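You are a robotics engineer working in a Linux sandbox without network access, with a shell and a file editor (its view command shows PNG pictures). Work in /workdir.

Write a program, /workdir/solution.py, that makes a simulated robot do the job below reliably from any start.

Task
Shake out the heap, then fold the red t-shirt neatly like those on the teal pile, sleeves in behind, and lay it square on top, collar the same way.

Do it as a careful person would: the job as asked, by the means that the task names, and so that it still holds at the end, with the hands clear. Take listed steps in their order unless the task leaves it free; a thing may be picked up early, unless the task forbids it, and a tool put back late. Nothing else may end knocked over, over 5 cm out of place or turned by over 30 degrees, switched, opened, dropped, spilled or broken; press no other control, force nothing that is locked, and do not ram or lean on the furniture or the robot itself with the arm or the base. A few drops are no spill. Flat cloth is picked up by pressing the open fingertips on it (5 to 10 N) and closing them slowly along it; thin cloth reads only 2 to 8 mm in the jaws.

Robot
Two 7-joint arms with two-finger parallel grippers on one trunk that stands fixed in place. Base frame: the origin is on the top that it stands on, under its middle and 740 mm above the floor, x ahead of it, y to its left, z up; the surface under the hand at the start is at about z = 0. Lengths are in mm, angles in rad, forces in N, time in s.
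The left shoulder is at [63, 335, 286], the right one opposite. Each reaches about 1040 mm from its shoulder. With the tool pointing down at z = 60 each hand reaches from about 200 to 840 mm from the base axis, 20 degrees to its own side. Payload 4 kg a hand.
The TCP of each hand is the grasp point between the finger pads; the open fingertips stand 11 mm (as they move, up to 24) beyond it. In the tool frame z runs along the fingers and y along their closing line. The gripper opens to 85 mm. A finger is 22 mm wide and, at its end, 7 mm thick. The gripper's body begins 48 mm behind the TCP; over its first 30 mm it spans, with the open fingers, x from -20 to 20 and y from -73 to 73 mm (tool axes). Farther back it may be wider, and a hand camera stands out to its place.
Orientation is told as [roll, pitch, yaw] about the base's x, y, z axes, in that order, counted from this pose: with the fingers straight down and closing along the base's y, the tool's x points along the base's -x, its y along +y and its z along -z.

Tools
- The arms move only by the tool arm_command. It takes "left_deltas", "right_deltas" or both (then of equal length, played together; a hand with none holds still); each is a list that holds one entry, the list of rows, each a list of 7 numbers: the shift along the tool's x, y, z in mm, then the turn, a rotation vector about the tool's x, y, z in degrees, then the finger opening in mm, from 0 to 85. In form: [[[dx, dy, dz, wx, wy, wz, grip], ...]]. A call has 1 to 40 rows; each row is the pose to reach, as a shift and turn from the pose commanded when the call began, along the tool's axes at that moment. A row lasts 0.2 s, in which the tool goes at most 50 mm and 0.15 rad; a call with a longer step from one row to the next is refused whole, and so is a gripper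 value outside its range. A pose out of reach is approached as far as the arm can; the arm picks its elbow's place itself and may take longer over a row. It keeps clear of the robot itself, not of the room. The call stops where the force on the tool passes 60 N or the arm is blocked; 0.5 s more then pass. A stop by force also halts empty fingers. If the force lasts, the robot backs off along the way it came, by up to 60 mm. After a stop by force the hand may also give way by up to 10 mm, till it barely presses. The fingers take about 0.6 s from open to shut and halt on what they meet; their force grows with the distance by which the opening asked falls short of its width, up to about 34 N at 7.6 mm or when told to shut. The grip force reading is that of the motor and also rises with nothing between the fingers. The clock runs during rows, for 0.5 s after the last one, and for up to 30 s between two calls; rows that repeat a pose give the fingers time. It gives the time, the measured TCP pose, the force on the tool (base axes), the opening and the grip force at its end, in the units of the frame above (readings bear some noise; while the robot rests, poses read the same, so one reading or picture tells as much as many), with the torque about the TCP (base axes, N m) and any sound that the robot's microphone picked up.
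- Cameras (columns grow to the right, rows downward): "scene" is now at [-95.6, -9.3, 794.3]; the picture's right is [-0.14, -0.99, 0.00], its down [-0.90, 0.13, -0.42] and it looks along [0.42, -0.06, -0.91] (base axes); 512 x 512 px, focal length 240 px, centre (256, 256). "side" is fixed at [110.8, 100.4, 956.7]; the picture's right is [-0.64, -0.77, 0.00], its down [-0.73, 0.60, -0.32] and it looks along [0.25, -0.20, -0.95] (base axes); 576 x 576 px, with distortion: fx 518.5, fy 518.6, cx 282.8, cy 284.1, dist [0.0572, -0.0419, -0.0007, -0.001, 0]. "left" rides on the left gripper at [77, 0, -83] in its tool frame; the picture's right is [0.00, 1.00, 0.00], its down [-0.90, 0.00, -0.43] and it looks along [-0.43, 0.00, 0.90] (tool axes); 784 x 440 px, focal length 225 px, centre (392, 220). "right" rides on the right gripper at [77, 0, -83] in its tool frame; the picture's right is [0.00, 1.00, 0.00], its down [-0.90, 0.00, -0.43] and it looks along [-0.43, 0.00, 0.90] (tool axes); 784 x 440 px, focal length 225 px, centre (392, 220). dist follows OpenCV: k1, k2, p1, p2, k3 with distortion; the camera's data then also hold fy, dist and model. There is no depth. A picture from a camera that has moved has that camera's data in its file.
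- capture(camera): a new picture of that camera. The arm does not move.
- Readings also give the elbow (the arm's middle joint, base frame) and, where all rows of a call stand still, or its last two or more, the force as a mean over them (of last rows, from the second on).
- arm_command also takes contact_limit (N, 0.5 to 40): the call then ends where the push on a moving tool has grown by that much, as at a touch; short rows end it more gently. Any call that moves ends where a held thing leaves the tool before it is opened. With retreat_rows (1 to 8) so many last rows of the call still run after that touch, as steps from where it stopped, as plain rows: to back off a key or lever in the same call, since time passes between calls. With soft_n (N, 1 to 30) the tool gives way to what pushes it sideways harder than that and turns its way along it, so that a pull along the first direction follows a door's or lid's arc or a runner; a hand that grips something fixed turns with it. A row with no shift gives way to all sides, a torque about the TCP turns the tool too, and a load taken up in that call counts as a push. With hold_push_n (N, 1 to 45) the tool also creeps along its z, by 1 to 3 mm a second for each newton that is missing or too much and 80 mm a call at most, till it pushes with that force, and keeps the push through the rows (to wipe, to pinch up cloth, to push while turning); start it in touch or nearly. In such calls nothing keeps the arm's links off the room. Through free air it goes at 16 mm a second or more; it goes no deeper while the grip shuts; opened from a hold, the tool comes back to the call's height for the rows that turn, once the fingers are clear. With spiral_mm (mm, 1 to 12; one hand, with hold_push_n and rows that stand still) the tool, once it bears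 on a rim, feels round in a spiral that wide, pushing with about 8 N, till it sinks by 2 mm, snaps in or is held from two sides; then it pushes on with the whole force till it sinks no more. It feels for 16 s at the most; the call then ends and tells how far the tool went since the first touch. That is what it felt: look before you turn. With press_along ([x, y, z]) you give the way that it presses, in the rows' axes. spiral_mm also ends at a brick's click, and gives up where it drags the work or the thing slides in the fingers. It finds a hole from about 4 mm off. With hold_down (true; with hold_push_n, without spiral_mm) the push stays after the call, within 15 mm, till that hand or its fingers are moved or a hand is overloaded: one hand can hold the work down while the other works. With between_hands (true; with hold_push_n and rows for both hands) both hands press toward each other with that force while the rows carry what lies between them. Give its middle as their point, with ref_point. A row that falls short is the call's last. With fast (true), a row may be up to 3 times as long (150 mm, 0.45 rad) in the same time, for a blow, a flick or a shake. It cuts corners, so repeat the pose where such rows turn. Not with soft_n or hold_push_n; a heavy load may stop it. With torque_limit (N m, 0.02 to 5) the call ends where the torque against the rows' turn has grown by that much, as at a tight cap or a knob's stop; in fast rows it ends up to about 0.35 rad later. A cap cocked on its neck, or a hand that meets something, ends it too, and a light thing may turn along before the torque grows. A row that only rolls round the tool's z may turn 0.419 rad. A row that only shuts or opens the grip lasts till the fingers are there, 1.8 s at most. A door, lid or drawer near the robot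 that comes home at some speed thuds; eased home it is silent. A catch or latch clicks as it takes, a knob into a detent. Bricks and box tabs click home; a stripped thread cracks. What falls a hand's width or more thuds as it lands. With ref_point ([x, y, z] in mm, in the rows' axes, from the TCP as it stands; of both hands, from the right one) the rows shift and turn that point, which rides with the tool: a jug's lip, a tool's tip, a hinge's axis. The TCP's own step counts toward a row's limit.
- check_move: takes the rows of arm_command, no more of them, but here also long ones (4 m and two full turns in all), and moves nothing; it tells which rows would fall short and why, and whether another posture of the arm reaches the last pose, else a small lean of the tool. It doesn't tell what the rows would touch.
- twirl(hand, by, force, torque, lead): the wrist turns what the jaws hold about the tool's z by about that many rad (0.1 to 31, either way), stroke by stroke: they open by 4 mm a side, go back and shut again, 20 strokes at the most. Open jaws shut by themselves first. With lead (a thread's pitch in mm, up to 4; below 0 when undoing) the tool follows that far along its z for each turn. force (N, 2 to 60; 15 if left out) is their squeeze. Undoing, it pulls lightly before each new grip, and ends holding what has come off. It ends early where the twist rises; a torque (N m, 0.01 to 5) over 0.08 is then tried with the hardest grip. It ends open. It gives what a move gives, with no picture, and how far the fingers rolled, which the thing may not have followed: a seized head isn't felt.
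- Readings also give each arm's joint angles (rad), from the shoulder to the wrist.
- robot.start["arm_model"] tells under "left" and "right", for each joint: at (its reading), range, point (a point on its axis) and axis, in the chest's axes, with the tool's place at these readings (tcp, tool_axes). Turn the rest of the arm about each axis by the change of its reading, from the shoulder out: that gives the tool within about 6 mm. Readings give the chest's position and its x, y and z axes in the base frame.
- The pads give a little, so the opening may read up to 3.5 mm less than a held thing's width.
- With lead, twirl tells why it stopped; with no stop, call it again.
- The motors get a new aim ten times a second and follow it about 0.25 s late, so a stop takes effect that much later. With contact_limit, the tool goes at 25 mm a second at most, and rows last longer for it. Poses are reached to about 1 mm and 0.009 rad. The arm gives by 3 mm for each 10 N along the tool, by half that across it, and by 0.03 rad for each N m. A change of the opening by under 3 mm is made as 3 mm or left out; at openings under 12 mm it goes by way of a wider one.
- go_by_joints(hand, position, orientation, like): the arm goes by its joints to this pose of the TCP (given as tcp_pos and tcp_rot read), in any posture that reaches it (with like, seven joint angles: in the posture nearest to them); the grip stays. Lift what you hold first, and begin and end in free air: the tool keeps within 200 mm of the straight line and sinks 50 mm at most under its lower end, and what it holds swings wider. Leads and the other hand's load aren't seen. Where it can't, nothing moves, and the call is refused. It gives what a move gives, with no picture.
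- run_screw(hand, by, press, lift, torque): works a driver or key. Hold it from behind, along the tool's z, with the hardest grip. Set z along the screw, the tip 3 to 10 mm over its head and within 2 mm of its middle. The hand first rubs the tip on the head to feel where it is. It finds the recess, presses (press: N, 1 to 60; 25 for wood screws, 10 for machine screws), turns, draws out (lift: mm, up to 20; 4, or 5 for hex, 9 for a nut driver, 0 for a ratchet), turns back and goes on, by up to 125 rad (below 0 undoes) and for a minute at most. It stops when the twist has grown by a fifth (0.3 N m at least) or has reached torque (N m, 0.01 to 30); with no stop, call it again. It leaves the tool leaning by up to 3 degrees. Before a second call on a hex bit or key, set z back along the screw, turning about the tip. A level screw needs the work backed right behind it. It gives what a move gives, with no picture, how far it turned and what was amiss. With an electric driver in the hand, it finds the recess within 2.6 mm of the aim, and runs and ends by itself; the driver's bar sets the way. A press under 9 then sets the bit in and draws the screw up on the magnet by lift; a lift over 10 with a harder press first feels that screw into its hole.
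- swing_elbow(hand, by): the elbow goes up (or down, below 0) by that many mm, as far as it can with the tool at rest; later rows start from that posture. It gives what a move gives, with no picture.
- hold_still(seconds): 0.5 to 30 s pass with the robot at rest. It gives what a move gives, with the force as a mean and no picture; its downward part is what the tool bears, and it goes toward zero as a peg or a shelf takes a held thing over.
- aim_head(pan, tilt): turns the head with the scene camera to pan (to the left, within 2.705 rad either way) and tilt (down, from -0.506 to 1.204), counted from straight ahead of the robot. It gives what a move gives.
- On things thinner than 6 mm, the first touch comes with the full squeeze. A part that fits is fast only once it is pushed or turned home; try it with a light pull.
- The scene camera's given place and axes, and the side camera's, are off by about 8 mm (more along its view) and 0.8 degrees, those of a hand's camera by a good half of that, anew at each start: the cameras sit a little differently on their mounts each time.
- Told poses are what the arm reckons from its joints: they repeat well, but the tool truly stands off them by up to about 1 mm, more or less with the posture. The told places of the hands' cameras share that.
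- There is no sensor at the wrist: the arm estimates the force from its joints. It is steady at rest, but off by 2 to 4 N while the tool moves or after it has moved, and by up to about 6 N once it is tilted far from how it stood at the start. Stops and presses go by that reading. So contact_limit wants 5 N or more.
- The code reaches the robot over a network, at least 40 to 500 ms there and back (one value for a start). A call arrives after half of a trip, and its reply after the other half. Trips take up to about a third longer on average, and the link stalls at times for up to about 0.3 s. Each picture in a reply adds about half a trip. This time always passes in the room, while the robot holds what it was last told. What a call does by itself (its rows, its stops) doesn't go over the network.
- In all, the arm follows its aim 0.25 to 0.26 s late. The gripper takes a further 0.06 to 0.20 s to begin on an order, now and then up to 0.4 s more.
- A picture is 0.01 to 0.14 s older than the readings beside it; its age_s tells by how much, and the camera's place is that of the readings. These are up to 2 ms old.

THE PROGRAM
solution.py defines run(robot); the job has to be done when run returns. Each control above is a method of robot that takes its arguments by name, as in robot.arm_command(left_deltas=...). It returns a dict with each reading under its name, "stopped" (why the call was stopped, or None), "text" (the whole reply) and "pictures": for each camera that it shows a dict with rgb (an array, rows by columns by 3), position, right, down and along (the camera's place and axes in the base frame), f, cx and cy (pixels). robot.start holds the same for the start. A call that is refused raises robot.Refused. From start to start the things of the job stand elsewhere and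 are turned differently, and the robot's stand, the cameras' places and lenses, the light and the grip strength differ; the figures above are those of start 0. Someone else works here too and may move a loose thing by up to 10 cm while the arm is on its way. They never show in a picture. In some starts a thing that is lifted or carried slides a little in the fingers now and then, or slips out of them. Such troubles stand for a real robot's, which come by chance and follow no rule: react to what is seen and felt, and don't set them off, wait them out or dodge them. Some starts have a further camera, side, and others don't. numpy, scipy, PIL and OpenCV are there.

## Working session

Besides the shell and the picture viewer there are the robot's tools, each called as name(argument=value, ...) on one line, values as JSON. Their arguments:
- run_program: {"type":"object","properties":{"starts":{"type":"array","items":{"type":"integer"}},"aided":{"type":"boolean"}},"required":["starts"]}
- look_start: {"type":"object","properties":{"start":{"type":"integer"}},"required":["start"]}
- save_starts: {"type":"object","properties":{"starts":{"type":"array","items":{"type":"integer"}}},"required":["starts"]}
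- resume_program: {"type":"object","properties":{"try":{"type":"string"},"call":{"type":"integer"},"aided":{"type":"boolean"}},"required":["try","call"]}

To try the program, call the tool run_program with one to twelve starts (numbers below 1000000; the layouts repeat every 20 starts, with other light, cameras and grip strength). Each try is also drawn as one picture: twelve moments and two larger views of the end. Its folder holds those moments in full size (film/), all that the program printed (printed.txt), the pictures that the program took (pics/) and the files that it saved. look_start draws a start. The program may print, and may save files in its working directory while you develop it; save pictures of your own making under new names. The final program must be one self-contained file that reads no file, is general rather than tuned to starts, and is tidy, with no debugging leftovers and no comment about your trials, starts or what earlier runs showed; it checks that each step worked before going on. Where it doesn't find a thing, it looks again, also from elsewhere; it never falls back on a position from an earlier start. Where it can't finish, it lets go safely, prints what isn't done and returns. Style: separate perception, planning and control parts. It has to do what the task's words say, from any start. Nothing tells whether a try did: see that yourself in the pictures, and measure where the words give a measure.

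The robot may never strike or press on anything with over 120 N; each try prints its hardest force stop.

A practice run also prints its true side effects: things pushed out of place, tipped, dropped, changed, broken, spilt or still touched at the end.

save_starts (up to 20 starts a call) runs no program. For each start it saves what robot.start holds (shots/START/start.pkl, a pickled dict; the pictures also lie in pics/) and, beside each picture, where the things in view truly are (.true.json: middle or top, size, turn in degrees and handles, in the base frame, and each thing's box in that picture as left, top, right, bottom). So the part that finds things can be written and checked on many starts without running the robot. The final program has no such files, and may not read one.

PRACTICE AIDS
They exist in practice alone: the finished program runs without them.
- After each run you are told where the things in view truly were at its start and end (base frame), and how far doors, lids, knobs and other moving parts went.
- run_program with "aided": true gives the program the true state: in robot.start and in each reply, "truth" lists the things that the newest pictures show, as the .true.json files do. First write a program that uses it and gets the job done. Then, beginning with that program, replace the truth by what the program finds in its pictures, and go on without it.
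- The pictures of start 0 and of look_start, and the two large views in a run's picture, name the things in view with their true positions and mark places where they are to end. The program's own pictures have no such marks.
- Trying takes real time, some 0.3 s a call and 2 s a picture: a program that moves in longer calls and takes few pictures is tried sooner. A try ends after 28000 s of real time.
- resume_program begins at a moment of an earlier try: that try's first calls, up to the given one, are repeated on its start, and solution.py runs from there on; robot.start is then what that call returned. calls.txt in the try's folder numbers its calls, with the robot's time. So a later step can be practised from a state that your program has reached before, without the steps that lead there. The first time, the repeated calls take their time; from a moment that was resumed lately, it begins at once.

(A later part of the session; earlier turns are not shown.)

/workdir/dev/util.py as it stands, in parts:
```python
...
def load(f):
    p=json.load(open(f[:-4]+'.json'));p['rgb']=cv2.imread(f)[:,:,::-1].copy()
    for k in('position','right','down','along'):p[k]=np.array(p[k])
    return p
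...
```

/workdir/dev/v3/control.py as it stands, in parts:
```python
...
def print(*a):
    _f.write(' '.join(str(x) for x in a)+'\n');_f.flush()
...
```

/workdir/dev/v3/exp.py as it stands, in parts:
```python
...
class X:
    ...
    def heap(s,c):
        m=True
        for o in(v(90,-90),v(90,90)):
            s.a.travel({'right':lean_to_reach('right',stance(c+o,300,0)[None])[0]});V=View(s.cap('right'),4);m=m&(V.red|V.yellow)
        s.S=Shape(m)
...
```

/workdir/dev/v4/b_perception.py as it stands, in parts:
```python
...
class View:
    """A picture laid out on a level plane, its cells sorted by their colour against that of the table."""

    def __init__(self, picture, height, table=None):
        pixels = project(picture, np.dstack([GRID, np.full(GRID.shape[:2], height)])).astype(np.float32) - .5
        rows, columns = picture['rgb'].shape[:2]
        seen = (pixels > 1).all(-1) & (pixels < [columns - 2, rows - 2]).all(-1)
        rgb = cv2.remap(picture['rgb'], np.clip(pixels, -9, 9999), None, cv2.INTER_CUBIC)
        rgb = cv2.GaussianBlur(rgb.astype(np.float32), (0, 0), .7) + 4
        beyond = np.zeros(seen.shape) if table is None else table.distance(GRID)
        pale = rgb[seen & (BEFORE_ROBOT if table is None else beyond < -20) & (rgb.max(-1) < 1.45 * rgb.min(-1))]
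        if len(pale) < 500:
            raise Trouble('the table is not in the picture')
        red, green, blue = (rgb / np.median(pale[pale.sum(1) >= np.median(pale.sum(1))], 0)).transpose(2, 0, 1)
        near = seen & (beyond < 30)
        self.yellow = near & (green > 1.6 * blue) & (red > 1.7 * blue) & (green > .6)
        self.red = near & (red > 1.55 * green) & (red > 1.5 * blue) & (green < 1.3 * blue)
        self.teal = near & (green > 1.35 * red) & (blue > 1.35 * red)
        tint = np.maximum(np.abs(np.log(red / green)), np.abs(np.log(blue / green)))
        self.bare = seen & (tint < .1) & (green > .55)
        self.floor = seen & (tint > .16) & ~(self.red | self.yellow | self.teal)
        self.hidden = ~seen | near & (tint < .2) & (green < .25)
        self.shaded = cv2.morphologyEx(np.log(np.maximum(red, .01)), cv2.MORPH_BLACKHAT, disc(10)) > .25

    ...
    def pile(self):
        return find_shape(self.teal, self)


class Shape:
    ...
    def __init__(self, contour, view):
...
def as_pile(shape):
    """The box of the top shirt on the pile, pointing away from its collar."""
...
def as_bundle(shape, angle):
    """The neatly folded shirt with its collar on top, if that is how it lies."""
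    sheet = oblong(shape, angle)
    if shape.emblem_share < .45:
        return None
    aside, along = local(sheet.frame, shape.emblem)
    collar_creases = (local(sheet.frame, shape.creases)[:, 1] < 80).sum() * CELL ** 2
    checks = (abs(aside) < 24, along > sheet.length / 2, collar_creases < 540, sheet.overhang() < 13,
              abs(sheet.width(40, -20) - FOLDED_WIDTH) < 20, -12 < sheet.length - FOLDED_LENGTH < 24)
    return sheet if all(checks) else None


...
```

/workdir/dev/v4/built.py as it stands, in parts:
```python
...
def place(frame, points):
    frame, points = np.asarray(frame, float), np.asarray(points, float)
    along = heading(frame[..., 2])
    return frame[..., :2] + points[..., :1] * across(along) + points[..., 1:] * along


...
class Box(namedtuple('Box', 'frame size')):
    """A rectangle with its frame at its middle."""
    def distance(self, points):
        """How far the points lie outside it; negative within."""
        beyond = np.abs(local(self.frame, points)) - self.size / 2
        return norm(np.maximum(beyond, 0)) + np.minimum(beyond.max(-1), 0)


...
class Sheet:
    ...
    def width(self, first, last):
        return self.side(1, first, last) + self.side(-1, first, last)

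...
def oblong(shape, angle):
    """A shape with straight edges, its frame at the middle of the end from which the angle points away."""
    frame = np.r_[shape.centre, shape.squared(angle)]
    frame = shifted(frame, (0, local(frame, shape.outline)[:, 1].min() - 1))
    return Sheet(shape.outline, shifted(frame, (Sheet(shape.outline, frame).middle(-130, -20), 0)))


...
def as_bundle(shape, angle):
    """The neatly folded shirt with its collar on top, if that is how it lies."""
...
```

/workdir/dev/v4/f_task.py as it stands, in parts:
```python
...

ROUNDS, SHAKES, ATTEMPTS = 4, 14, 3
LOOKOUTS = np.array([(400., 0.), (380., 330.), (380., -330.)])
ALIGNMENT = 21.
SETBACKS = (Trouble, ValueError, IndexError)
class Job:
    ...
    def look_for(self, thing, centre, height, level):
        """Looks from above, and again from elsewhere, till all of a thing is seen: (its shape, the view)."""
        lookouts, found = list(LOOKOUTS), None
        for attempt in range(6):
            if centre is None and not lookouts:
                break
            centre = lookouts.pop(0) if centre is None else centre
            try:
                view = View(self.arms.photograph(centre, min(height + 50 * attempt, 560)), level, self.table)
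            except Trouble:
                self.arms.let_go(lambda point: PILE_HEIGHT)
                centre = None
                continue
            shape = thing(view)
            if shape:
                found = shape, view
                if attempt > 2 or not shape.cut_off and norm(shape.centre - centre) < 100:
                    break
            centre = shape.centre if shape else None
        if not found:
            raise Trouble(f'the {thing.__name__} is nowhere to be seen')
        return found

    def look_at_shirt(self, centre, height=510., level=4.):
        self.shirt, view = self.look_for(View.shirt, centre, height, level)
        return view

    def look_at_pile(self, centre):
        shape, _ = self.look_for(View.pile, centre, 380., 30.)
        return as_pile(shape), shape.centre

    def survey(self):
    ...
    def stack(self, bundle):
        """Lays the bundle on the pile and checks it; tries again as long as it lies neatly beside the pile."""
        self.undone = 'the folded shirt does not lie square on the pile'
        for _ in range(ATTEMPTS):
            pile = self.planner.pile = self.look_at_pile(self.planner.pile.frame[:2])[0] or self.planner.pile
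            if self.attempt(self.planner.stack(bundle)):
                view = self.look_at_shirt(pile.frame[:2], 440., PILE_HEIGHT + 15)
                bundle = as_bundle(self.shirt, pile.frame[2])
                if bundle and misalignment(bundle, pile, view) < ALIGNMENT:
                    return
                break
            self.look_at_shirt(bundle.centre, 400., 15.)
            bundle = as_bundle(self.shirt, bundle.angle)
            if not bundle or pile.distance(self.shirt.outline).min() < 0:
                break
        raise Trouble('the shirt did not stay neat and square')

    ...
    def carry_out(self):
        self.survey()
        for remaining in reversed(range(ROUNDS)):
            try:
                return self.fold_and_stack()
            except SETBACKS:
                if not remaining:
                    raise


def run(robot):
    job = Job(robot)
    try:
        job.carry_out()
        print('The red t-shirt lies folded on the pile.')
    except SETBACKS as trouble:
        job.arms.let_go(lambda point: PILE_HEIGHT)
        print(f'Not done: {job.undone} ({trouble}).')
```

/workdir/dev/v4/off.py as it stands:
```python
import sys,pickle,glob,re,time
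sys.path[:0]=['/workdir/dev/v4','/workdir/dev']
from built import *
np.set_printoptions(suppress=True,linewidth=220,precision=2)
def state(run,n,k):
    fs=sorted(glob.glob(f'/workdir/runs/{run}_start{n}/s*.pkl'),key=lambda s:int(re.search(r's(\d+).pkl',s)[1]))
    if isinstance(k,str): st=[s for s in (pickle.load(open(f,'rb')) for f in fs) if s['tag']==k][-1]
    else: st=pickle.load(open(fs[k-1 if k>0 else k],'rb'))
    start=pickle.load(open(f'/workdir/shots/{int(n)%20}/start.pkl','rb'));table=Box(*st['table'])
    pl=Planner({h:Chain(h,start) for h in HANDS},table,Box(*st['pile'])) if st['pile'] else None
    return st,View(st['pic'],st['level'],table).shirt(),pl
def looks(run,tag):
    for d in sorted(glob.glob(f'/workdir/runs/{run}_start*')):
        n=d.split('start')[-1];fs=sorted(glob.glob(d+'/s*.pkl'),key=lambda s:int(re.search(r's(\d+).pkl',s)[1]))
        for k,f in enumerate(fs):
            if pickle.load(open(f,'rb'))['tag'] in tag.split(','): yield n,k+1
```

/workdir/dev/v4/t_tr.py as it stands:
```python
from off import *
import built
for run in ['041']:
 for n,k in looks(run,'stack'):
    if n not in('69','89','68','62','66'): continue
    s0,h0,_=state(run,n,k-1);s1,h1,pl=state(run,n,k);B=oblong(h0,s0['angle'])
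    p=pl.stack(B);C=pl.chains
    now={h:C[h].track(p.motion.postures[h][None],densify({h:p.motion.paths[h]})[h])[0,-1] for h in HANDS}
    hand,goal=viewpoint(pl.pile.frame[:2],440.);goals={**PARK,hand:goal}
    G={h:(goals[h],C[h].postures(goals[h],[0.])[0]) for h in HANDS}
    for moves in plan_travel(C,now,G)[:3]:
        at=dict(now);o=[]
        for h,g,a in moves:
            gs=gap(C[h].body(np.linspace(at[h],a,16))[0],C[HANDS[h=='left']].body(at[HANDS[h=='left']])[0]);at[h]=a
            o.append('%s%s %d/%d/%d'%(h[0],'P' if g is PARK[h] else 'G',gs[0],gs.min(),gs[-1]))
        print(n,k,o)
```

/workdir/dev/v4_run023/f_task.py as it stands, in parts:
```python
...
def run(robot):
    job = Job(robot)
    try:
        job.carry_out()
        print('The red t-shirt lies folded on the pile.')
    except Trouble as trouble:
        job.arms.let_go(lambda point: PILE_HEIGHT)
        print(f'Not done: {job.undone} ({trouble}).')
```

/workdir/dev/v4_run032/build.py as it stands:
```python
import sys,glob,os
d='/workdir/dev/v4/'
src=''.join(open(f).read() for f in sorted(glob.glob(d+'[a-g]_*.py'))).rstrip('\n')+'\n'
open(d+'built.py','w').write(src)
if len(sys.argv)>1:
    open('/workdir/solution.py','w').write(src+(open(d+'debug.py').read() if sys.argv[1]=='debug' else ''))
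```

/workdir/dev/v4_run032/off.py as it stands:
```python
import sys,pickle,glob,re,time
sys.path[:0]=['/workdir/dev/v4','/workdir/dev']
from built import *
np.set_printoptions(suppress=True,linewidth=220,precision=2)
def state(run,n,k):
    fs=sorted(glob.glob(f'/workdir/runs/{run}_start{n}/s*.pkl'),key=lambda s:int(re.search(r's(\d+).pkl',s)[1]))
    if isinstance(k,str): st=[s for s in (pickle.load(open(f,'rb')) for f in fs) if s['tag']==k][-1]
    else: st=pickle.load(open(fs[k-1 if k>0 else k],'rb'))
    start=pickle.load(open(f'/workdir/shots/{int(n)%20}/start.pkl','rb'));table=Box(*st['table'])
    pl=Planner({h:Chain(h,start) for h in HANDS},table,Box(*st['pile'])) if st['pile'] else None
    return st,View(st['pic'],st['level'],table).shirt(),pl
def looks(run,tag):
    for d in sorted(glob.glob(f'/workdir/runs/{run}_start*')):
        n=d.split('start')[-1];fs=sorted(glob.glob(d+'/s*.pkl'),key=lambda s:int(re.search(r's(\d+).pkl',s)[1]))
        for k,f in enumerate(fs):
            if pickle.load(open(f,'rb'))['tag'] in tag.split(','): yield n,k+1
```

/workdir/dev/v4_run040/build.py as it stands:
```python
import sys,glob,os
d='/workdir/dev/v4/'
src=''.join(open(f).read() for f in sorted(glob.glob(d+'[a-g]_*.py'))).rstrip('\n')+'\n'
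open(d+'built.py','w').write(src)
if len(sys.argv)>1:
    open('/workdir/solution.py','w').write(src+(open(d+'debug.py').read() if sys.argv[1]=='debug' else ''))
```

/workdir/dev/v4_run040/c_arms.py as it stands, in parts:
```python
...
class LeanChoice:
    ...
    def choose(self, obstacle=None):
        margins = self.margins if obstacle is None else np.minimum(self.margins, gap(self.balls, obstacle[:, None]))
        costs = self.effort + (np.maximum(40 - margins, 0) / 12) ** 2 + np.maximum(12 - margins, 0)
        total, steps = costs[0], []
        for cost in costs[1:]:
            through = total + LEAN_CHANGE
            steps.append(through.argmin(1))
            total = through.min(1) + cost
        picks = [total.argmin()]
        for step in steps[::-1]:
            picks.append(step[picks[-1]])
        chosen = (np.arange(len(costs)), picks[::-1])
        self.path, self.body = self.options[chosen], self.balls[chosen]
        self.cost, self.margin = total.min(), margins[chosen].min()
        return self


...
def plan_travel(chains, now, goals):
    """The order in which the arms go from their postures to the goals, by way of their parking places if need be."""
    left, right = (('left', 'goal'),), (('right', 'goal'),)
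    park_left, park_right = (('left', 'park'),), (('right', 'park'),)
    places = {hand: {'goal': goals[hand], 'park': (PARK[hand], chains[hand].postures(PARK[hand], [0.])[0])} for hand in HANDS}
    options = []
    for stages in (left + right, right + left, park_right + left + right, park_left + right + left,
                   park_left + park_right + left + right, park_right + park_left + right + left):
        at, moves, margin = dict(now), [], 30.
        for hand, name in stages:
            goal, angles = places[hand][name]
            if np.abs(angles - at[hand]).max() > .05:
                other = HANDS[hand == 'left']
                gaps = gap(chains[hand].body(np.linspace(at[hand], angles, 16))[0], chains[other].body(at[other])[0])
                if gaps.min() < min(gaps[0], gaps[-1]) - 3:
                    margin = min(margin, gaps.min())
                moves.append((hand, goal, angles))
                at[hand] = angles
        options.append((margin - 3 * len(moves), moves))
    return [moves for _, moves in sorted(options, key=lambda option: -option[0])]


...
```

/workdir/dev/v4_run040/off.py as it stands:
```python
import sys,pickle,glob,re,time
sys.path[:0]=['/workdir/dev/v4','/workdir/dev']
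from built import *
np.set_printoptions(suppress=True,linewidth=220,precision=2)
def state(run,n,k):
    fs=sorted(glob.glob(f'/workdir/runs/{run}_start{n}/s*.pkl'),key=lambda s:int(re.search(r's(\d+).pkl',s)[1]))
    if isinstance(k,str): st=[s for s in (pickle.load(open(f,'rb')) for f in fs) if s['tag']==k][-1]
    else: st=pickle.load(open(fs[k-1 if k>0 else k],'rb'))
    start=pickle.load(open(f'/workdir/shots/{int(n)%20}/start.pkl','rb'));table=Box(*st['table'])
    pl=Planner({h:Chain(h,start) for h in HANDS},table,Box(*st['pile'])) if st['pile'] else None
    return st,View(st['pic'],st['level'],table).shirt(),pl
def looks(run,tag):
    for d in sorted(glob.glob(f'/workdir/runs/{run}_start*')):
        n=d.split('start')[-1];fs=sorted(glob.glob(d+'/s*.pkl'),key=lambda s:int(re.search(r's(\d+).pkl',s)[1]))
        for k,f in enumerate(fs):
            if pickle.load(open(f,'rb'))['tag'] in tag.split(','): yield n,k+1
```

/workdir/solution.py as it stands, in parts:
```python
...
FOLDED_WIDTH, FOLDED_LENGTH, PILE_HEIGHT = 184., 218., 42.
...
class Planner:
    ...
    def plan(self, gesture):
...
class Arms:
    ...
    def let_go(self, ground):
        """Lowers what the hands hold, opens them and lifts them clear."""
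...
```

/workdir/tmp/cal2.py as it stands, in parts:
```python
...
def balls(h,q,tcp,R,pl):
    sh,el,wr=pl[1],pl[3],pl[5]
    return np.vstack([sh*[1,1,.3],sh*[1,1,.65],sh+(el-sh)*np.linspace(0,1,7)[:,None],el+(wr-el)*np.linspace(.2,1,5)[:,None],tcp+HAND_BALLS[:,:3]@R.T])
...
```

View /workdir/tmp/o.jpg

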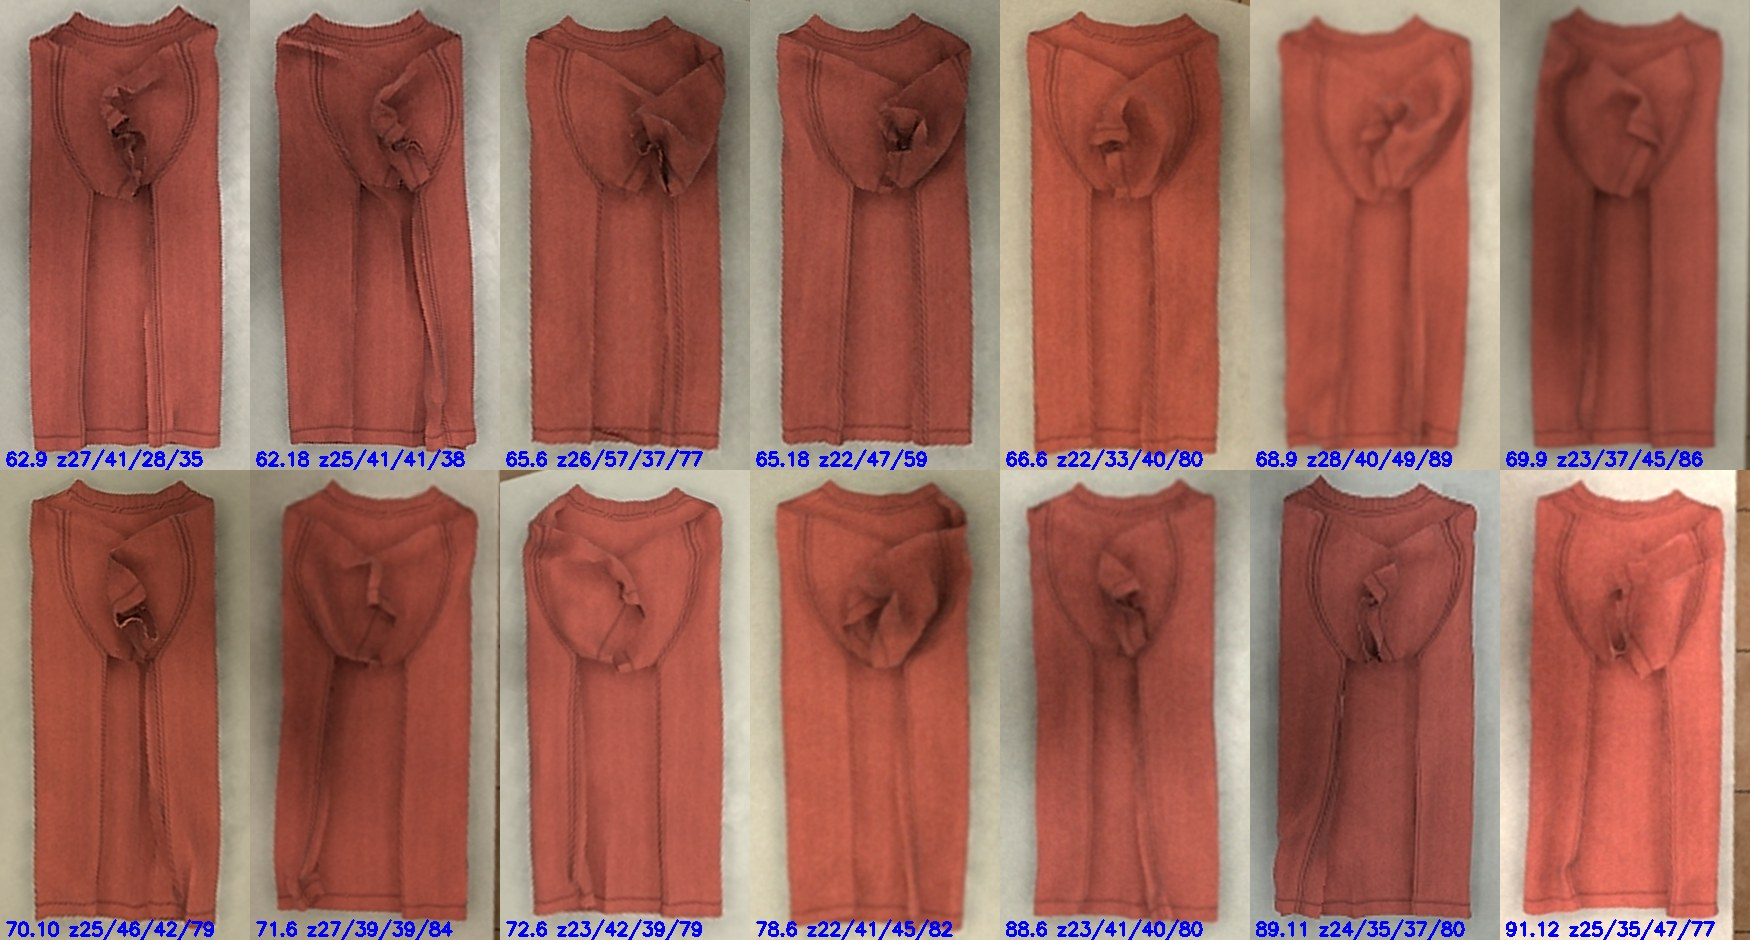

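```bash
cd /workdir/dev; cp -r v4 v4_run041; cd v4; python3 - <<'EOF'
def sub(f,a,b):
    s=open(f).read();assert s.count(a)==1,(f,a,s.count(a));open(f,'w').write(s.replace(a,b))
sub('c_arms.py','''    """The order in which the arms go from their postures to the goals, by way of their parking places if need be."""''',
'''    """The orders in which the arms may go from their postures to the goals, by way of their parking places if need be.
    Those come first in which they pass clear of each other and, above all, do not stop close to each other."""''')
sub('c_arms.py',"at, moves, margin = dict(now), [], 30.","at, moves, cost = dict(now), [], 0.")
sub('c_arms.py','''                if gaps.min() < min(gaps[0], gaps[-1]) - 3:
                    margin = min(margin, gaps.min())
''','''                cost += 3 + 4 * max(27 - gaps[-1], 0)
                if gaps.min() < min(gaps[0], gaps[-1]) - 3:
                    cost += max(30 - gaps.min(), 0)
''')
sub('c_arms.py','''        options.append((margin - 3 * len(moves), moves))
    return [moves for _, moves in sorted(options, key=lambda option: -option[0])]''','''        options.append((cost, moves))
    return [moves for _, moves in sorted(options, key=lambda option: option[0])]''')
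sub('b_perception.py','''    def __init__(self, picture, height, table=None):
''','''    def __init__(self, picture, height, table=None):
        self.picture = picture
''')
sub('f_task.py','''        self.shirt, view = self.look_for(View.shirt, centre, height, level)
        return view
''','''        """Finds the shirt, and finds the pile anew if the same picture shows it out of its known place."""
        self.shirt, view = self.look_for(View.shirt, centre, height, level)
        teal = View(view.picture, PILE_LEVEL, self.table).pile()
        if self.planner and teal and (self.planner.pile.distance(teal.points) > 25).mean() > .1:
            self.update_pile(teal.centre)
        return view
''')
sub('f_task.py','''centre, 380., 30.)
        return as_pile(shape), shape.centre
''','''centre, 380., PILE_LEVEL)
        return as_pile(shape), shape.centre

    def update_pile(self, centre):
        self.planner.pile = self.look_at_pile(centre)[0] or self.planner.pile
        return self.planner.pile
''')
sub('f_task.py',"pile = self.planner.pile = self.look_at_pile(self.planner.pile.frame[:2])[0] or self.planner.pile","pile = self.update_pile(self.planner.pile.frame[:2])")
sub('f_task.py',"ALIGNMENT = 21.","PILE_LEVEL, ALIGNMENT = 30., 20.")
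sub('f_task.py',"= 4, 14, 3","= 5, 14, 3")
EOF
python3 build.py; python3 t_tr.py | awk '!s[$1" "$2]++'; cat > t_pm.py <<'EOF'
from off import *
R=[]
for run in sys.argv[1:]:
  for d in sorted(glob.glob(f'/workdir/runs/{run}_start*')):
    for f in glob.glob(d+'/s[0-9]*.pkl'):
        st=pickle.load(open(f,'rb'))
        if not st['pile']: continue
        teal=View(st['pic'],30.,Box(*st['table'])).pile()
        v=(Box(*st['pile']).distance(teal.points)>25).mean() if teal else -1
        R.append(v)
        if v>.03: print(f,st['tag'],round(v,2),teal.area,teal.centre,st['pile'][0])
R=np.array(R);print(len(R),(R>=0).sum(),(R>.1).sum())
EOF
python3 t_pm.py 040 & python3 t_pm.py 041; wait; grep -h 'CHECK as_bundle 111111' /workdir/runs/04[01]*/log.txt | cut -c24-60 | sort | awk '{printf "%s/%s/%s ", $2,$5,$8}'
```

```text
62 12 ['lP 37/-27/564', 'rG 564/564/564']
62 21 ['lP 38/-35/564', 'rG 564/564/564']
66 8 ['lP 52/52/54', 'rP 54/19/564', 'lG 564/560/560']
68 11 ['lP 40/-35/564', 'rG 564/564/564']
69 11 ['lP 36/-28/564', 'rG 564/564/564']
89 13 ['lP 37/-31/564', 'rG 564/564/564']
/workdir/runs/041_start65/s5.pkl first side 0.03 39824.0 [348.26 394.19] [343.41 419.38  -0.32]
/workdir/runs/041_start65/s17.pkl first side 0.03 39968.0 [348.65 394.39] [343.65 419.13  -0.31]
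/workdir/runs/041_start72/s3.pkl stretch 0.04 31452.0 [346.06 372.61] [349.74 406.37   0.49]
/workdir/runs/041_start72/s2.pkl draw 0.04 36992.0 [357.92 383.79] [349.74 406.37   0.49]
129 111 0
134 115 0
209/177/2 211/175/2 212/183/1 212/184/7 212/183/5 213/165/8 213/186/6 214/188/2 214/190/3 215/184/6 216/182/3 216/187/5 217/176/6 217/181/2 217/198/3 218/178/3 218/182/6 218/186/2 219/182/1 219/184/3 219/186/3 219/188/3 220/187/2 221/178/4 221/176/2 221/184/6 221/174/5 222/177/6 222/186/3 222/174/4 222/189/1 223/165/8 223/181/5 224/173/4 224/188/11 224/186/3 224/188/2 225/169/5 226/180/2 226/186/5 226/181/6 227/183/3 227/165/11 228/182/3 228/176/2 230/171/4 230/184/3 231/188/3 
```

```bash
cd /workdir/dev/v4; cat > t_b.py <<'EOF'
from off import *
for run in sys.argv[1:]:
  for n,k in looks(run,'cross fold,stack'):
    st,sh,pl=state(run,n,k);S=oblong(sh,st['angle'])
    print('%s.%d%s %.0fx%.0f%s'%(n,k,st['tag'][0],S.width(40,-20),S.length,'' if as_bundle(sh,st['angle']) else ' NO'),end=' | ')
EOF
python3 t_b.py 040 041; echo; python3 -m pyflakes built.py 2>&1 | head; awk 'length>140' built.py | wc -l; awk 'length>120' built.py | wc -l; grep -n '#' built.py | grep -v '# ====' 
```

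```text
120.7c 173x211 | 120.8s 181x221 | 41.10c 180x228 | 41.11s 181x230 | 42.7c 174x224 | 42.8s 177x225 | 43.9c 197x217 | 43.10s 188x218 | 44.7c 185x218 | 44.8s 179x217 | 47.7c 188x224 | 47.8s 188x230 | 48.7c 181x215 | 48.8s 190x209 NO | 48.21c 191x214 | 48.22s 188x213 | 49.11c 183x219 | 49.12s 183x221 | 49.23c 191x231 | 49.24s 188x226 | 51.8c 186x202 NO | 53.7c 180x216 | 53.8s 174x223 | 57.7c 186x224 | 57.8s 187x224 | 62.11c 182x219 | 62.12s 180x221 NO | 62.20c 185x212 | 62.21s 175x218 | 65.7c 186x222 | 65.8s 180x221 | 65.19c 187x209 NO | 66.7c 181x227 | 66.8s 177x222 | 68.10c 179x209 | 68.11s 172x213 | 69.10c 188x222 | 69.11s 190x226 | 70.11c 181x226 | 70.12s 181x222 | 71.7c 189x220 | 71.8s 183x221 | 72.7c 186x219 | 72.8s 185x219 | 78.7c 187x212 | 78.8s 191x212 | 88.7c 178x228 | 88.8s 172x227 | 89.12c 189x214 | 89.13s 185x217 | 91.13c 189x216 | 91.14s 187x223 | 
python3.13: No module named pyflakes
0
43
30:# Geometry
88:# Perception
374:# Planning: the arms
637:# Planning: the gestures
952:# Control
1092:# The job
```

```bash
cd /workdir/dev/v4; python3 - <<'EOF'
def sub(f,a,b):
    s=open(f).read();assert s.count(a)==1,(f,a,s.count(a));open(f,'w').write(s.replace(a,b))
sub('b_perception.py',"abs(sheet.width(40, -20) - FOLDED_WIDTH) < 20, -12 < sheet.length - FOLDED_LENGTH < 24)","-17 < sheet.width(40, -20) - FOLDED_WIDTH < 15, -11 < sheet.length - FOLDED_LENGTH < 19)")
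sub('f_task.py','''        except Trouble:
            self.arms.let_go(self.planner.ground)
''','''        except Trouble as trouble:
            print(f'Letting go during the {plan.gesture.name}: {trouble}.')
            self.arms.let_go(self.planner.ground)
''')
sub('f_task.py','''            except SETBACKS:
                if not remaining:
                    raise
''','''            except SETBACKS as trouble:
                if not remaining:
                    raise
                print(f'Starting over: {trouble}.')
''')
EOF
python3 build.py final; python3 - <<'EOF'
import ast,collections
t=ast.parse(open('/workdir/solution.py').read())
loads=collections.Counter(n.id for n in ast.walk(t) if isinstance(n,ast.Name) and isinstance(n.ctx,ast.Load));attrs=collections.Counter(n.attr for n in ast.walk(t) if isinstance(n,ast.Attribute) and isinstance(n.ctx,ast.Load))
for n in ast.walk(t):
    if isinstance(n,(ast.FunctionDef,ast.ClassDef)) and not loads[n.name] and not attrs[n.name] and not n.name.startswith('__'): print('unused def',n.name)
    if isinstance(n,ast.Name) and isinstance(n.ctx,ast.Store) and not loads[n.id] and n.id!='_': print('unused',n.id)
    if isinstance(n,ast.Attribute) and isinstance(n.ctx,ast.Store) and not attrs[n.attr]: print('unused attr',n.attr)
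    if isinstance(n,ast.FunctionDef):
        L={m.id for m in ast.walk(n) if isinstance(m,ast.Name) and isinstance(m.ctx,ast.Load)}
        for a in n.args.args:
            if a.arg not in L and a.arg!='self': print('unused arg',n.name,a.arg)
        for m in ast.walk(n):
            if isinstance(m,ast.Name) and isinstance(m.ctx,ast.Store) and m.id not in L and m.id!='_': print('unused local',n.name,m.id)
EOF
(python3 mock.py 9 | tail -3 & python3 mock.py 13 | tail -3; wait); (python3 mock.py 4 | tail -2 & python3 mock.py 16 | tail -2; wait); sed -n '/^# The job/,$p' /workdir/solution.py
```

```text
unused arg as_flat angle
unused def run
unused attr margin
cross fold   cpu  0.8 cost    44 motion    44 hands lr         centre [488. -81.] angle  165 rows 42 joints 2
stack        cpu  7.0 cost    17 motion    13 hands rl         centre [ 295. -418.] angle  171 rows 48 joints 2
The red t-shirt lies folded on the pile.
cross fold   cpu  0.7 cost    21 motion    21 hands rl         centre [511. -48.] angle  135 rows 43 joints 2
stack        cpu 10.4 cost    59 motion    38 hands rl         centre [ 487. -412.] angle -125 rows 75 joints 2
The red t-shirt lies folded on the pile.
stack        cpu  6.7 cost    16 motion    13 hands rl         centre [335. 442.] angle    9 rows 56 joints 2
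The red t-shirt lies folded on the pile.
stack        cpu  4.6 cost    12 motion     7 hands rl         centre [352. 386.] angle   17 rows 47 joints 2
The red t-shirt lies folded on the pile.
# The job
# ======================================================================================================================

ROUNDS, SHAKES, ATTEMPTS = 5, 14, 3
LOOKOUTS = np.array([(400., 0.), (380., 330.), (380., -330.)])
PILE_LEVEL, ALIGNMENT = 30., 20.
SETBACKS = (Trouble, ValueError, IndexError)


class Job:
    def __init__(self, robot):
        self.robot, self.arms = robot, Arms(robot)
        self.table = self.planner = self.shirt = None
        self.undone = 'the shirt and the pile have not been found'

    def look_for(self, thing, centre, height, level):
        """Looks from above, and again from elsewhere, till all of a thing is seen: (its shape, the view)."""
        lookouts, found = list(LOOKOUTS), None
        for attempt in range(6):
            if centre is None and not lookouts:
                break
            centre = lookouts.pop(0) if centre is None else centre
            try:
                view = View(self.arms.photograph(centre, min(height + 50 * attempt, 560)), level, self.table)
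            except Trouble:
                self.arms.let_go(lambda point: PILE_HEIGHT)
                centre = None
                continue
            shape = thing(view)
            if shape:
                found = shape, view
                if attempt > 2 or not shape.cut_off and norm(shape.centre - centre) < 100:
                    break
            centre = shape.centre if shape else None
        if not found:
            raise Trouble(f'the {thing.__name__} is nowhere to be seen')
        return found

    def look_at_shirt(self, centre, height=510., level=4.):
        """Finds the shirt, and finds the pile anew if the same picture shows it out of its known place."""
        self.shirt, view = self.look_for(View.shirt, centre, height, level)
        teal = View(view.picture, PILE_LEVEL, self.table).pile()
        if self.planner and teal and (self.planner.pile.distance(teal.points) > 25).mean() > .1:
            self.update_pile(teal.centre)
        return view

    def look_at_pile(self, centre):
        shape, _ = self.look_for(View.pile, centre, 380., PILE_LEVEL)
        return as_pile(shape), shape.centre

    def update_pile(self, centre):
        self.planner.pile = self.look_at_pile(centre)[0] or self.planner.pile
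        return self.planner.pile

    def survey(self):
        """Finds the table, the pile and the heap."""
        picture = self.robot.start['pictures']['scene']
        scene = View(picture, 0.)
        self.table = find_table(scene)
        if self.table.size.min() < 600:
            self.arms.travel({})
            self.robot.aim_head(pan=0, tilt=1.1)
            picture = self.robot.capture(camera='scene')['pictures']['scene']
            scene = View(picture, 0.)
            self.table = find_table(scene)
        glimpse = View(picture, 20., self.table)
        heap, teal = glimpse.shirt(), glimpse.pile()
        centre = teal and teal.centre
        for offset in ((0, 0), (60, 0), (0, -60 * np.sign(centre[1] if teal else 1))):
            pile, centre = self.look_at_pile(centre if centre is None else centre + offset)
            if pile:
                break
        else:
            raise Trouble('the collar of the pile cannot be made out')
        self.table = find_table(scene, self.look_at_shirt(heap and heap.centre))
        self.planner = Planner(self.arms.chains, self.table, pile)

    def attempt(self, plan):
        """Carries out a plan and tells whether that went well; lets go if it did not."""
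        if plan is None:
            raise Trouble('the hands cannot reach the shirt')
        try:
            self.arms.perform(plan)
        except Trouble as trouble:
            print(f'Letting go during the {plan.gesture.name}: {trouble}.')
            self.arms.let_go(self.planner.ground)
            self.planner.misses = (self.planner.misses + 1) % ATTEMPTS
            return False
        self.planner.misses = 0
        return True

    def shake_out(self):
        self.undone = 'the shirt is not shaken out, folded or laid on the pile'
        history = []
        for _ in range(SHAKES):
            plan = self.planner.open_further(self.shirt, history)
            self.look_at_shirt(plan.gesture.centre if self.attempt(plan) else self.shirt.centre)
            if not self.planner.misses:
                history.append(plan.gesture)
            sheet = as_flat(self.shirt)
            if sheet and plan.gesture.name in ('spread', 'hem'):
                return sheet
        raise Trouble('the shirt does not lie flat')

    def fold(self, sheet, planning, before, after, height=510., level=4.):
        """Makes one fold and checks it; tries again as long as the shirt lies as it did before."""
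        for _ in range(ATTEMPTS):
            plan = planning(sheet)
            done = self.attempt(plan)
            self.look_at_shirt(plan.gesture.centre if done else sheet.centre, height, level)
            folded = after(self.shirt, plan.gesture.angle)
            if folded:
                return folded
            sheet = before(self.shirt, sheet.angle)
            if not sheet:
                break
        raise Trouble('a fold did not come out neat')

    def stack(self, bundle):
        """Lays the bundle on the pile and checks it; tries again as long as it lies neatly beside the pile."""
        self.undone = 'the folded shirt does not lie square on the pile'
        for _ in range(ATTEMPTS):
            pile = self.update_pile(self.planner.pile.frame[:2])
            if self.attempt(self.planner.stack(bundle)):
                view = self.look_at_shirt(pile.frame[:2], 440., PILE_HEIGHT + 15)
                bundle = as_bundle(self.shirt, pile.frame[2])
                if bundle and misalignment(bundle, pile, view) < ALIGNMENT:
                    return
                break
            self.look_at_shirt(bundle.centre, 400., 15.)
            bundle = as_bundle(self.shirt, bundle.angle)
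            if not bundle or pile.distance(self.shirt.outline).min() < 0:
                break
        raise Trouble('the shirt did not stay neat and square')

    def fold_and_stack(self):
        sheet = self.shake_out()
        self.undone = 'the shirt is not folded neatly or laid on the pile'
        sheet = self.fold(sheet, self.planner.fold_first_side, as_flat, as_half)
        sheet = self.fold(sheet, self.planner.fold_second_side, as_half, as_strip)
        self.stack(self.fold(sheet, self.planner.fold_across, as_strip, as_bundle, 400., 15.))

    def carry_out(self):
        self.survey()
        for remaining in reversed(range(ROUNDS)):
            try:
                return self.fold_and_stack()
            except SETBACKS as trouble:
                if not remaining:
                    raise
                print(f'Starting over: {trouble}.')


def run(robot):
    job = Job(robot)
    try:
        job.carry_out()
        print('The red t-shirt lies folded on the pile.')
    except SETBACKS as trouble:
        job.arms.let_go(lambda point: PILE_HEIGHT)
        print(f'Not done: {job.undone} ({trouble}).')
```

```bash
cd /workdir/dev/v4; python3 - <<'EOF'
def sub(f,a,b):
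    s=open(f).read();assert s.count(a)==1,(f,a,s.count(a));open(f,'w').write(s.replace(a,b))
sub('c_arms.py','''        self.path, self.body = self.options[chosen], self.balls[chosen]
        self.cost, self.margin = total.min(), margins[chosen].min()
''','''        self.path, self.body, self.cost = self.options[chosen], self.balls[chosen], total.min()
''')
sub('f_task.py',"Letting go during the {plan.gesture.name}: {trouble}.","Letting go ({plan.gesture.name}): {trouble}.")
sub('f_task.py',"centre = teal and teal.centre","centre = teal.centre if teal else None")
sub('f_task.py',"self.look_at_shirt(heap and heap.centre)","self.look_at_shirt(heap.centre if heap else None)")
EOF
python3 build.py final; (python3 mock.py 2 | tail -1 & python3 mock.py 15 | tail -1; wait); grep -nE 'open\(|exec\(|/workdir|truth|pickle' /workdir/solution.py; md5sum /workdir/solution.py; cp -r /workdir/dev/v4 /workdir/dev/v4_final1
```

```text
The red t-shirt lies folded on the pile.
The red t-shirt lies folded on the pile.
3984b1da00df02b92970de30a219c075  /workdir/solution.py
```

run_program(starts=[201,202,203,204,207,208,209,213,214,215,216,219])

```text
start 201: the program ran to its end; ended at 448 s after 138 calls; force stops 0; side effects: none; picture: runs/042_start201/film.png
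truly, at the start (base frame, mm): small red t-shirt middle [454.0, 90.0, 33.0], its own corners (two of the hem, then the upper outer ends) [[529.0, 94.0, 2.0], [468.0, 89.0, 2.0], [414.0, 192.0, 1.0], [509.0, 20.0, 1.0]], the middle of its top edge [371.0, 103.0, 9.0], 19% lying open; folded teal t-shirt middle [298.0, -350.0, 31.0], turned -110.0 degrees; folded teal t-shirt middle [296.0, -344.0, 10.0], turned -112.0 degrees
truly, at the end (base frame, mm): small red t-shirt middle [290.0, -347.0, 53.0], its own corners (two of the hem, then the upper outer ends) [[403.0, -338.0, 47.0], [367.0, -433.0, 52.0], [276.0, -424.0, 51.0], [293.0, -296.0, 51.0]], the middle of its top edge [387.0, -389.0, 50.0], 27% lying open; folded teal t-shirt middle [294.0, -364.0, 31.0], turned -111.0 degrees; folded teal t-shirt middle [296.0, -346.0, 10.0], turned -113.0 degrees
The red t-shirt lies folded on the pile.

start 202: the program ran to its end; ended at 530 s after 173 calls; force stops 0; side effects: none; picture: runs/042_start202/film.png
truly, at the start (base frame, mm): small red t-shirt middle [258.0, 102.0, 33.0], its own corners (two of the hem, then the upper outer ends) [[308.0, 158.0, 2.0], [268.0, 111.0, 2.0], [156.0, 146.0, 1.0], [345.0, 91.0, 1.0]], the middle of its top edge [189.0, 52.0, 9.0], 19% lying open; folded teal t-shirt middle [449.0, -285.0, 31.0], turned -29.0 degrees; folded teal t-shirt middle [442.0, -281.0, 10.0], turned -31.0 degrees
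truly, at the end (base frame, mm): small red t-shirt middle [448.0, -294.0, 53.0], its own corners (two of the hem, then the upper outer ends) [[459.0, -202.0, 51.0], [524.0, -241.0, 48.0], [429.0, -243.0, 56.0], [468.0, -242.0, 47.0]], the middle of its top edge [503.0, -191.0, 44.0], 28% lying open; folded teal t-shirt middle [449.0, -286.0, 31.0], turned -29.0 degrees; folded teal t-shirt middle [442.0, -281.0, 10.0], turned -31.0 degrees
The red t-shirt lies folded on the pile.

start 203: the program ran to its end; ended at 334 s after 108 calls; force stops 0; side effects: none; picture: runs/042_start203/film.png
truly, at the start (base frame, mm): small red t-shirt middle [184.0, -60.0, 33.0], its own corners (two of the hem, then the upper outer ends) [[259.0, -56.0, 2.0], [198.0, -61.0, 2.0], [144.0, 42.0, 1.0], [239.0, -130.0, 1.0]], the middle of its top edge [101.0, -47.0, 9.0], 20% lying open
truly, at the end (base frame, mm): small red t-shirt middle [339.0, 433.0, 53.0], its own corners (two of the hem, then the upper outer ends) [[276.0, 375.0, 52.0], [270.0, 456.0, 47.0], [295.0, 389.0, 64.0], [321.0, 375.0, 51.0]], the middle of its top edge [229.0, 393.0, 52.0], 29% lying open; folded teal t-shirt middle [334.0, 429.0, 31.0], turned 110.0 degrees; folded teal t-shirt middle [337.0, 424.0, 10.0], turned 108.0 degrees
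The red t-shirt lies folded on the pile.

start 204: the program ran to its end; ended at 768 s after 260 calls; force stops 0; side effects: none; picture: runs/042_start204/film.png
truly, at the start (base frame, mm): small red t-shirt middle [196.0, -40.0, 33.0], its own corners (two of the hem, then the upper outer ends) [[121.0, -44.0, 2.0], [182.0, -39.0, 2.0], [236.0, -142.0, 1.0], [141.0, 30.0, 1.0]], the middle of its top edge [279.0, -53.0, 9.0], 19% lying open
truly, at the end (base frame, mm): small red t-shirt middle [339.0, 445.0, 54.0], its own corners (two of the hem, then the upper outer ends) [[262.0, 400.0, 53.0], [260.0, 484.0, 50.0], [289.0, 414.0, 53.0], [370.0, 349.0, 49.0]], the middle of its top edge [228.0, 420.0, 44.0], 29% lying open; folded teal t-shirt middle [335.0, 443.0, 31.0], turned 99.0 degrees; folded teal t-shirt middle [335.0, 435.0, 10.0], turned 96.0 degrees
Starting over: a fold did not come out neat.
The red t-shirt lies folded on the pile.

start 207: the program ran to its end; ended at 640 s after 193 calls; force stops 0; side effects: none; picture: runs/042_start207/film.png
truly, at the start (base frame, mm): small red t-shirt middle [196.0, -40.0, 33.0], its own corners (two of the hem, then the upper outer ends) [[121.0, -44.0, 2.0], [182.0, -39.0, 2.0], [236.0, -142.0, 1.0], [141.0, 30.0, 1.0]], the middle of its top edge [279.0, -53.0, 9.0], 19% lying open
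truly, at the end (base frame, mm): small red t-shirt middle [358.0, 376.0, 54.0], its own corners (two of the hem, then the upper outer ends) [[326.0, 282.0, 53.0], [287.0, 373.0, 50.0], [328.0, 325.0, 67.0], [339.0, 292.0, 55.0]], the middle of its top edge [249.0, 333.0, 43.0], 29% lying open; folded teal t-shirt middle [338.0, 387.0, 31.0], turned 118.0 degrees; folded teal t-shirt middle [346.0, 379.0, 10.0], turned 115.0 degrees
Starting over: a fold did not come out neat.
The red t-shirt lies folded on the pile.

start 208: the program ran to its end; ended at 753 s after 248 calls; force stops 0; side effects: none; picture: runs/042_start208/film.png
truly, at the start (base frame, mm): small red t-shirt middle [258.0, 102.0, 33.0], its own corners (two of the hem, then the upper outer ends) [[308.0, 158.0, 2.0], [268.0, 111.0, 2.0], [156.0, 146.0, 1.0], [345.0, 91.0, 1.0]], the middle of its top edge [189.0, 52.0, 9.0], 19% lying open; folded teal t-shirt middle [459.0, -317.0, 31.0], turned -26.0 degrees
truly, at the end (base frame, mm): small red t-shirt middle [455.0, -330.0, 54.0], its own corners (two of the hem, then the upper outer ends) [[460.0, -253.0, 48.0], [524.0, -300.0, 49.0], [493.0, -284.0, 47.0], [494.0, -294.0, 66.0]], the middle of its top edge [517.0, -239.0, 49.0], 28% lying open; folded teal t-shirt middle [463.0, -319.0, 31.0], turned -25.0 degrees; folded teal t-shirt middle [454.0, -315.0, 10.0], turned -28.0 degrees
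Starting over: a fold did not come out neat.
The red t-shirt lies folded on the pile.

start 209: the program ran to its end; ended at 482 s after 154 calls; force stops 0; side effects: none; picture: runs/042_start209/film.png
truly, at the start (base frame, mm): small red t-shirt middle [252.0, 54.0, 33.0], its own corners (two of the hem, then the upper outer ends) [[201.0, -2.0, 2.0], [241.0, 45.0, 2.0], [353.0, 10.0, 1.0], [164.0, 64.0, 1.0]], the middle of its top edge [320.0, 104.0, 9.0], 20% lying open; folded teal t-shirt middle [488.0, -411.0, 31.0], turned -35.0 degrees; folded teal t-shirt middle [481.0, -405.0, 10.0], turned -37.0 degrees
truly, at the end (base frame, mm): small red t-shirt middle [481.0, -418.0, 54.0], its own corners (two of the hem, then the upper outer ends) [[493.0, -325.0, 48.0], [553.0, -374.0, 53.0], [506.0, -385.0, 54.0], [523.0, -409.0, 57.0]], the middle of its top edge [565.0, -334.0, 49.0], 28% lying open; folded teal t-shirt middle [494.0, -416.0, 31.0], turned -34.0 degrees; folded teal t-shirt middle [481.0, -406.0, 10.0], turned -37.0 degrees
The red t-shirt lies folded on the pile.

start 213: the program ran to its end; ended at 428 s after 124 calls; force stops 0; side effects: none; picture: runs/042_start213/film.png
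truly, at the start (base frame, mm): small red t-shirt middle [466.0, 10.0, 33.0], its own corners (two of the hem, then the upper outer ends) [[391.0, 6.0, 2.0], [452.0, 11.0, 2.0], [506.0, -93.0, 1.0], [411.0, 80.0, 1.0]], the middle of its top edge [549.0, -3.0, 9.0], 20% lying open; folded teal t-shirt middle [296.0, -418.0, 31.0], turned -99.0 degrees; folded teal t-shirt middle [294.0, -420.0, 10.0], turned -101.0 degrees
truly, at the end (base frame, mm): small red t-shirt middle [277.0, -421.0, 53.0], its own corners (two of the hem, then the upper outer ends) [[368.0, -378.0, 52.0], [360.0, -464.0, 52.0], [304.0, -486.0, 51.0], [306.0, -441.0, 60.0]], the middle of its top edge [389.0, -438.0, 43.0], 28% lying open; folded teal t-shirt middle [294.0, -428.0, 31.0], turned -97.0 degrees; folded teal t-shirt middle [294.0, -422.0, 10.0], turned -101.0 degrees
The red t-shirt lies folded on the pile.

start 214: the program ran to its end; ended at 342 s after 109 calls; force stops 0; side effects: none; picture: runs/042_start214/film.png
truly, at the start (base frame, mm): small red t-shirt middle [184.0, -60.0, 33.0], its own corners (two of the hem, then the upper outer ends) [[259.0, -56.0, 2.0], [198.0, -61.0, 2.0], [144.0, 42.0, 1.0], [239.0, -130.0, 1.0]], the middle of its top edge [101.0, -47.0, 9.0], 20% lying open; folded teal t-shirt middle [347.0, 346.0, 31.0], turned 64.0 degrees; folded teal t-shirt middle [349.0, 337.0, 10.0], turned 61.0 degrees
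truly, at the end (base frame, mm): small red t-shirt middle [356.0, 337.0, 54.0], its own corners (two of the hem, then the upper outer ends) [[262.0, 352.0, 51.0], [299.0, 405.0, 47.0], [305.0, 326.0, 63.0], [302.0, 275.0, 52.0]], the middle of its top edge [260.0, 392.0, 56.0], 26% lying open; folded teal t-shirt middle [347.0, 347.0, 31.0], turned 64.0 degrees; folded teal t-shirt middle [349.0, 337.0, 10.0], turned 61.0 degrees
The red t-shirt lies folded on the pile.

start 215: the program ran to its end; ended at 371 s after 123 calls; force stops 0; side effects: none; picture: runs/042_start215/film.png
truly, at the start (base frame, mm): small red t-shirt middle [196.0, -40.0, 33.0], its own corners (two of the hem, then the upper outer ends) [[121.0, -44.0, 2.0], [182.0, -39.0, 2.0], [236.0, -142.0, 1.0], [141.0, 30.0, 1.0]], the middle of its top edge [279.0, -53.0, 9.0], 19% lying open
truly, at the end (base frame, mm): small red t-shirt middle [337.0, 418.0, 54.0], its own corners (two of the hem, then the upper outer ends) [[253.0, 354.0, 52.0], [253.0, 460.0, 47.0], [272.0, 417.0, 49.0], [333.0, 409.0, 46.0]], the middle of its top edge [227.0, 409.0, 44.0], 28% lying open; folded teal t-shirt middle [334.0, 412.0, 31.0], turned 97.0 degrees; folded teal t-shirt middle [334.0, 403.0, 10.0], turned 95.0 degrees
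The red t-shirt lies folded on the pile.

start 216: the program ran to its end; ended at 468 s after 139 calls; force stops 0; side effects: none; picture: runs/042_start216/film.png
truly, at the start (base frame, mm): small red t-shirt middle [184.0, -60.0, 33.0], its own corners (two of the hem, then the upper outer ends) [[259.0, -56.0, 2.0], [198.0, -61.0, 2.0], [144.0, 42.0, 1.0], [239.0, -130.0, 1.0]], the middle of its top edge [101.0, -47.0, 9.0], 20% lying open
truly, at the end (base frame, mm): small red t-shirt middle [362.0, 393.0, 54.0], its own corners (two of the hem, then the upper outer ends) [[297.0, 340.0, 52.0], [287.0, 414.0, 50.0], [334.0, 382.0, 53.0], [313.0, 404.0, 50.0]], the middle of its top edge [243.0, 361.0, 43.0], 29% lying open; folded teal t-shirt middle [352.0, 387.0, 31.0], turned 107.0 degrees; folded teal t-shirt middle [353.0, 380.0, 10.0], turned 104.0 degrees
The red t-shirt lies folded on the pile.

start 219: the program ran to its end; ended at 443 s after 140 calls; force stops 0; side effects: none; picture: runs/042_start219/film.png
truly, at the start (base frame, mm): small red t-shirt middle [196.0, -40.0, 33.0], its own corners (two of the hem, then the upper outer ends) [[121.0, -44.0, 2.0], [182.0, -39.0, 2.0], [236.0, -142.0, 1.0], [141.0, 30.0, 1.0]], the middle of its top edge [279.0, -53.0, 9.0], 19% lying open; folded teal t-shirt middle [362.0, 350.0, 31.0], turned 69.0 degrees; folded teal t-shirt middle [363.0, 342.0, 10.0], turned 66.0 degrees
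truly, at the end (base frame, mm): small red t-shirt middle [378.0, 353.0, 55.0], its own corners (two of the hem, then the upper outer ends) [[288.0, 360.0, 48.0], [325.0, 452.0, 75.0], [356.0, 391.0, 49.0], [360.0, 363.0, 48.0]], the middle of its top edge [278.0, 409.0, 51.0], 28% lying open; folded teal t-shirt middle [365.0, 360.0, 31.0], turned 70.0 degrees; folded teal t-shirt middle [364.0, 345.0, 10.0], turned 66.0 degrees
The red t-shirt lies folded on the pile.
```

```bash
cd /workdir; ls runs/042_start219/pics | tail -4; ls runs/042_start219; cat runs/042_start219/printed.txt; cat runs/042_start219/pics/$(ls runs/042_start219/pics | grep json | tail -1) | head -c 700; echo; tail -5 runs/042_start219/calls.txt | cut -c1-200
```

```text
161_left.json
161_left.png
177_left.json
177_left.png
calls.txt
film
film.png
pics
printed.txt
solution.py
The red t-shirt lies folded on the pile.
{"position": [364.8, 350.7, 440.2], "right": [0.0602, -0.9982, -0.0021], "down": [-0.9686, -0.0589, 0.2416], "along": [-0.2414, -0.0125, -0.9704], "f": 224.8, "cx": 392.0, "cy": 220.0, "age_s": 0.032}
136 433.2 s go_by_joints
137 438.6 s go_by_joints
138 441.1 s go_by_joints
139 442.5 s arm_command
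140 442.7 s capture
```

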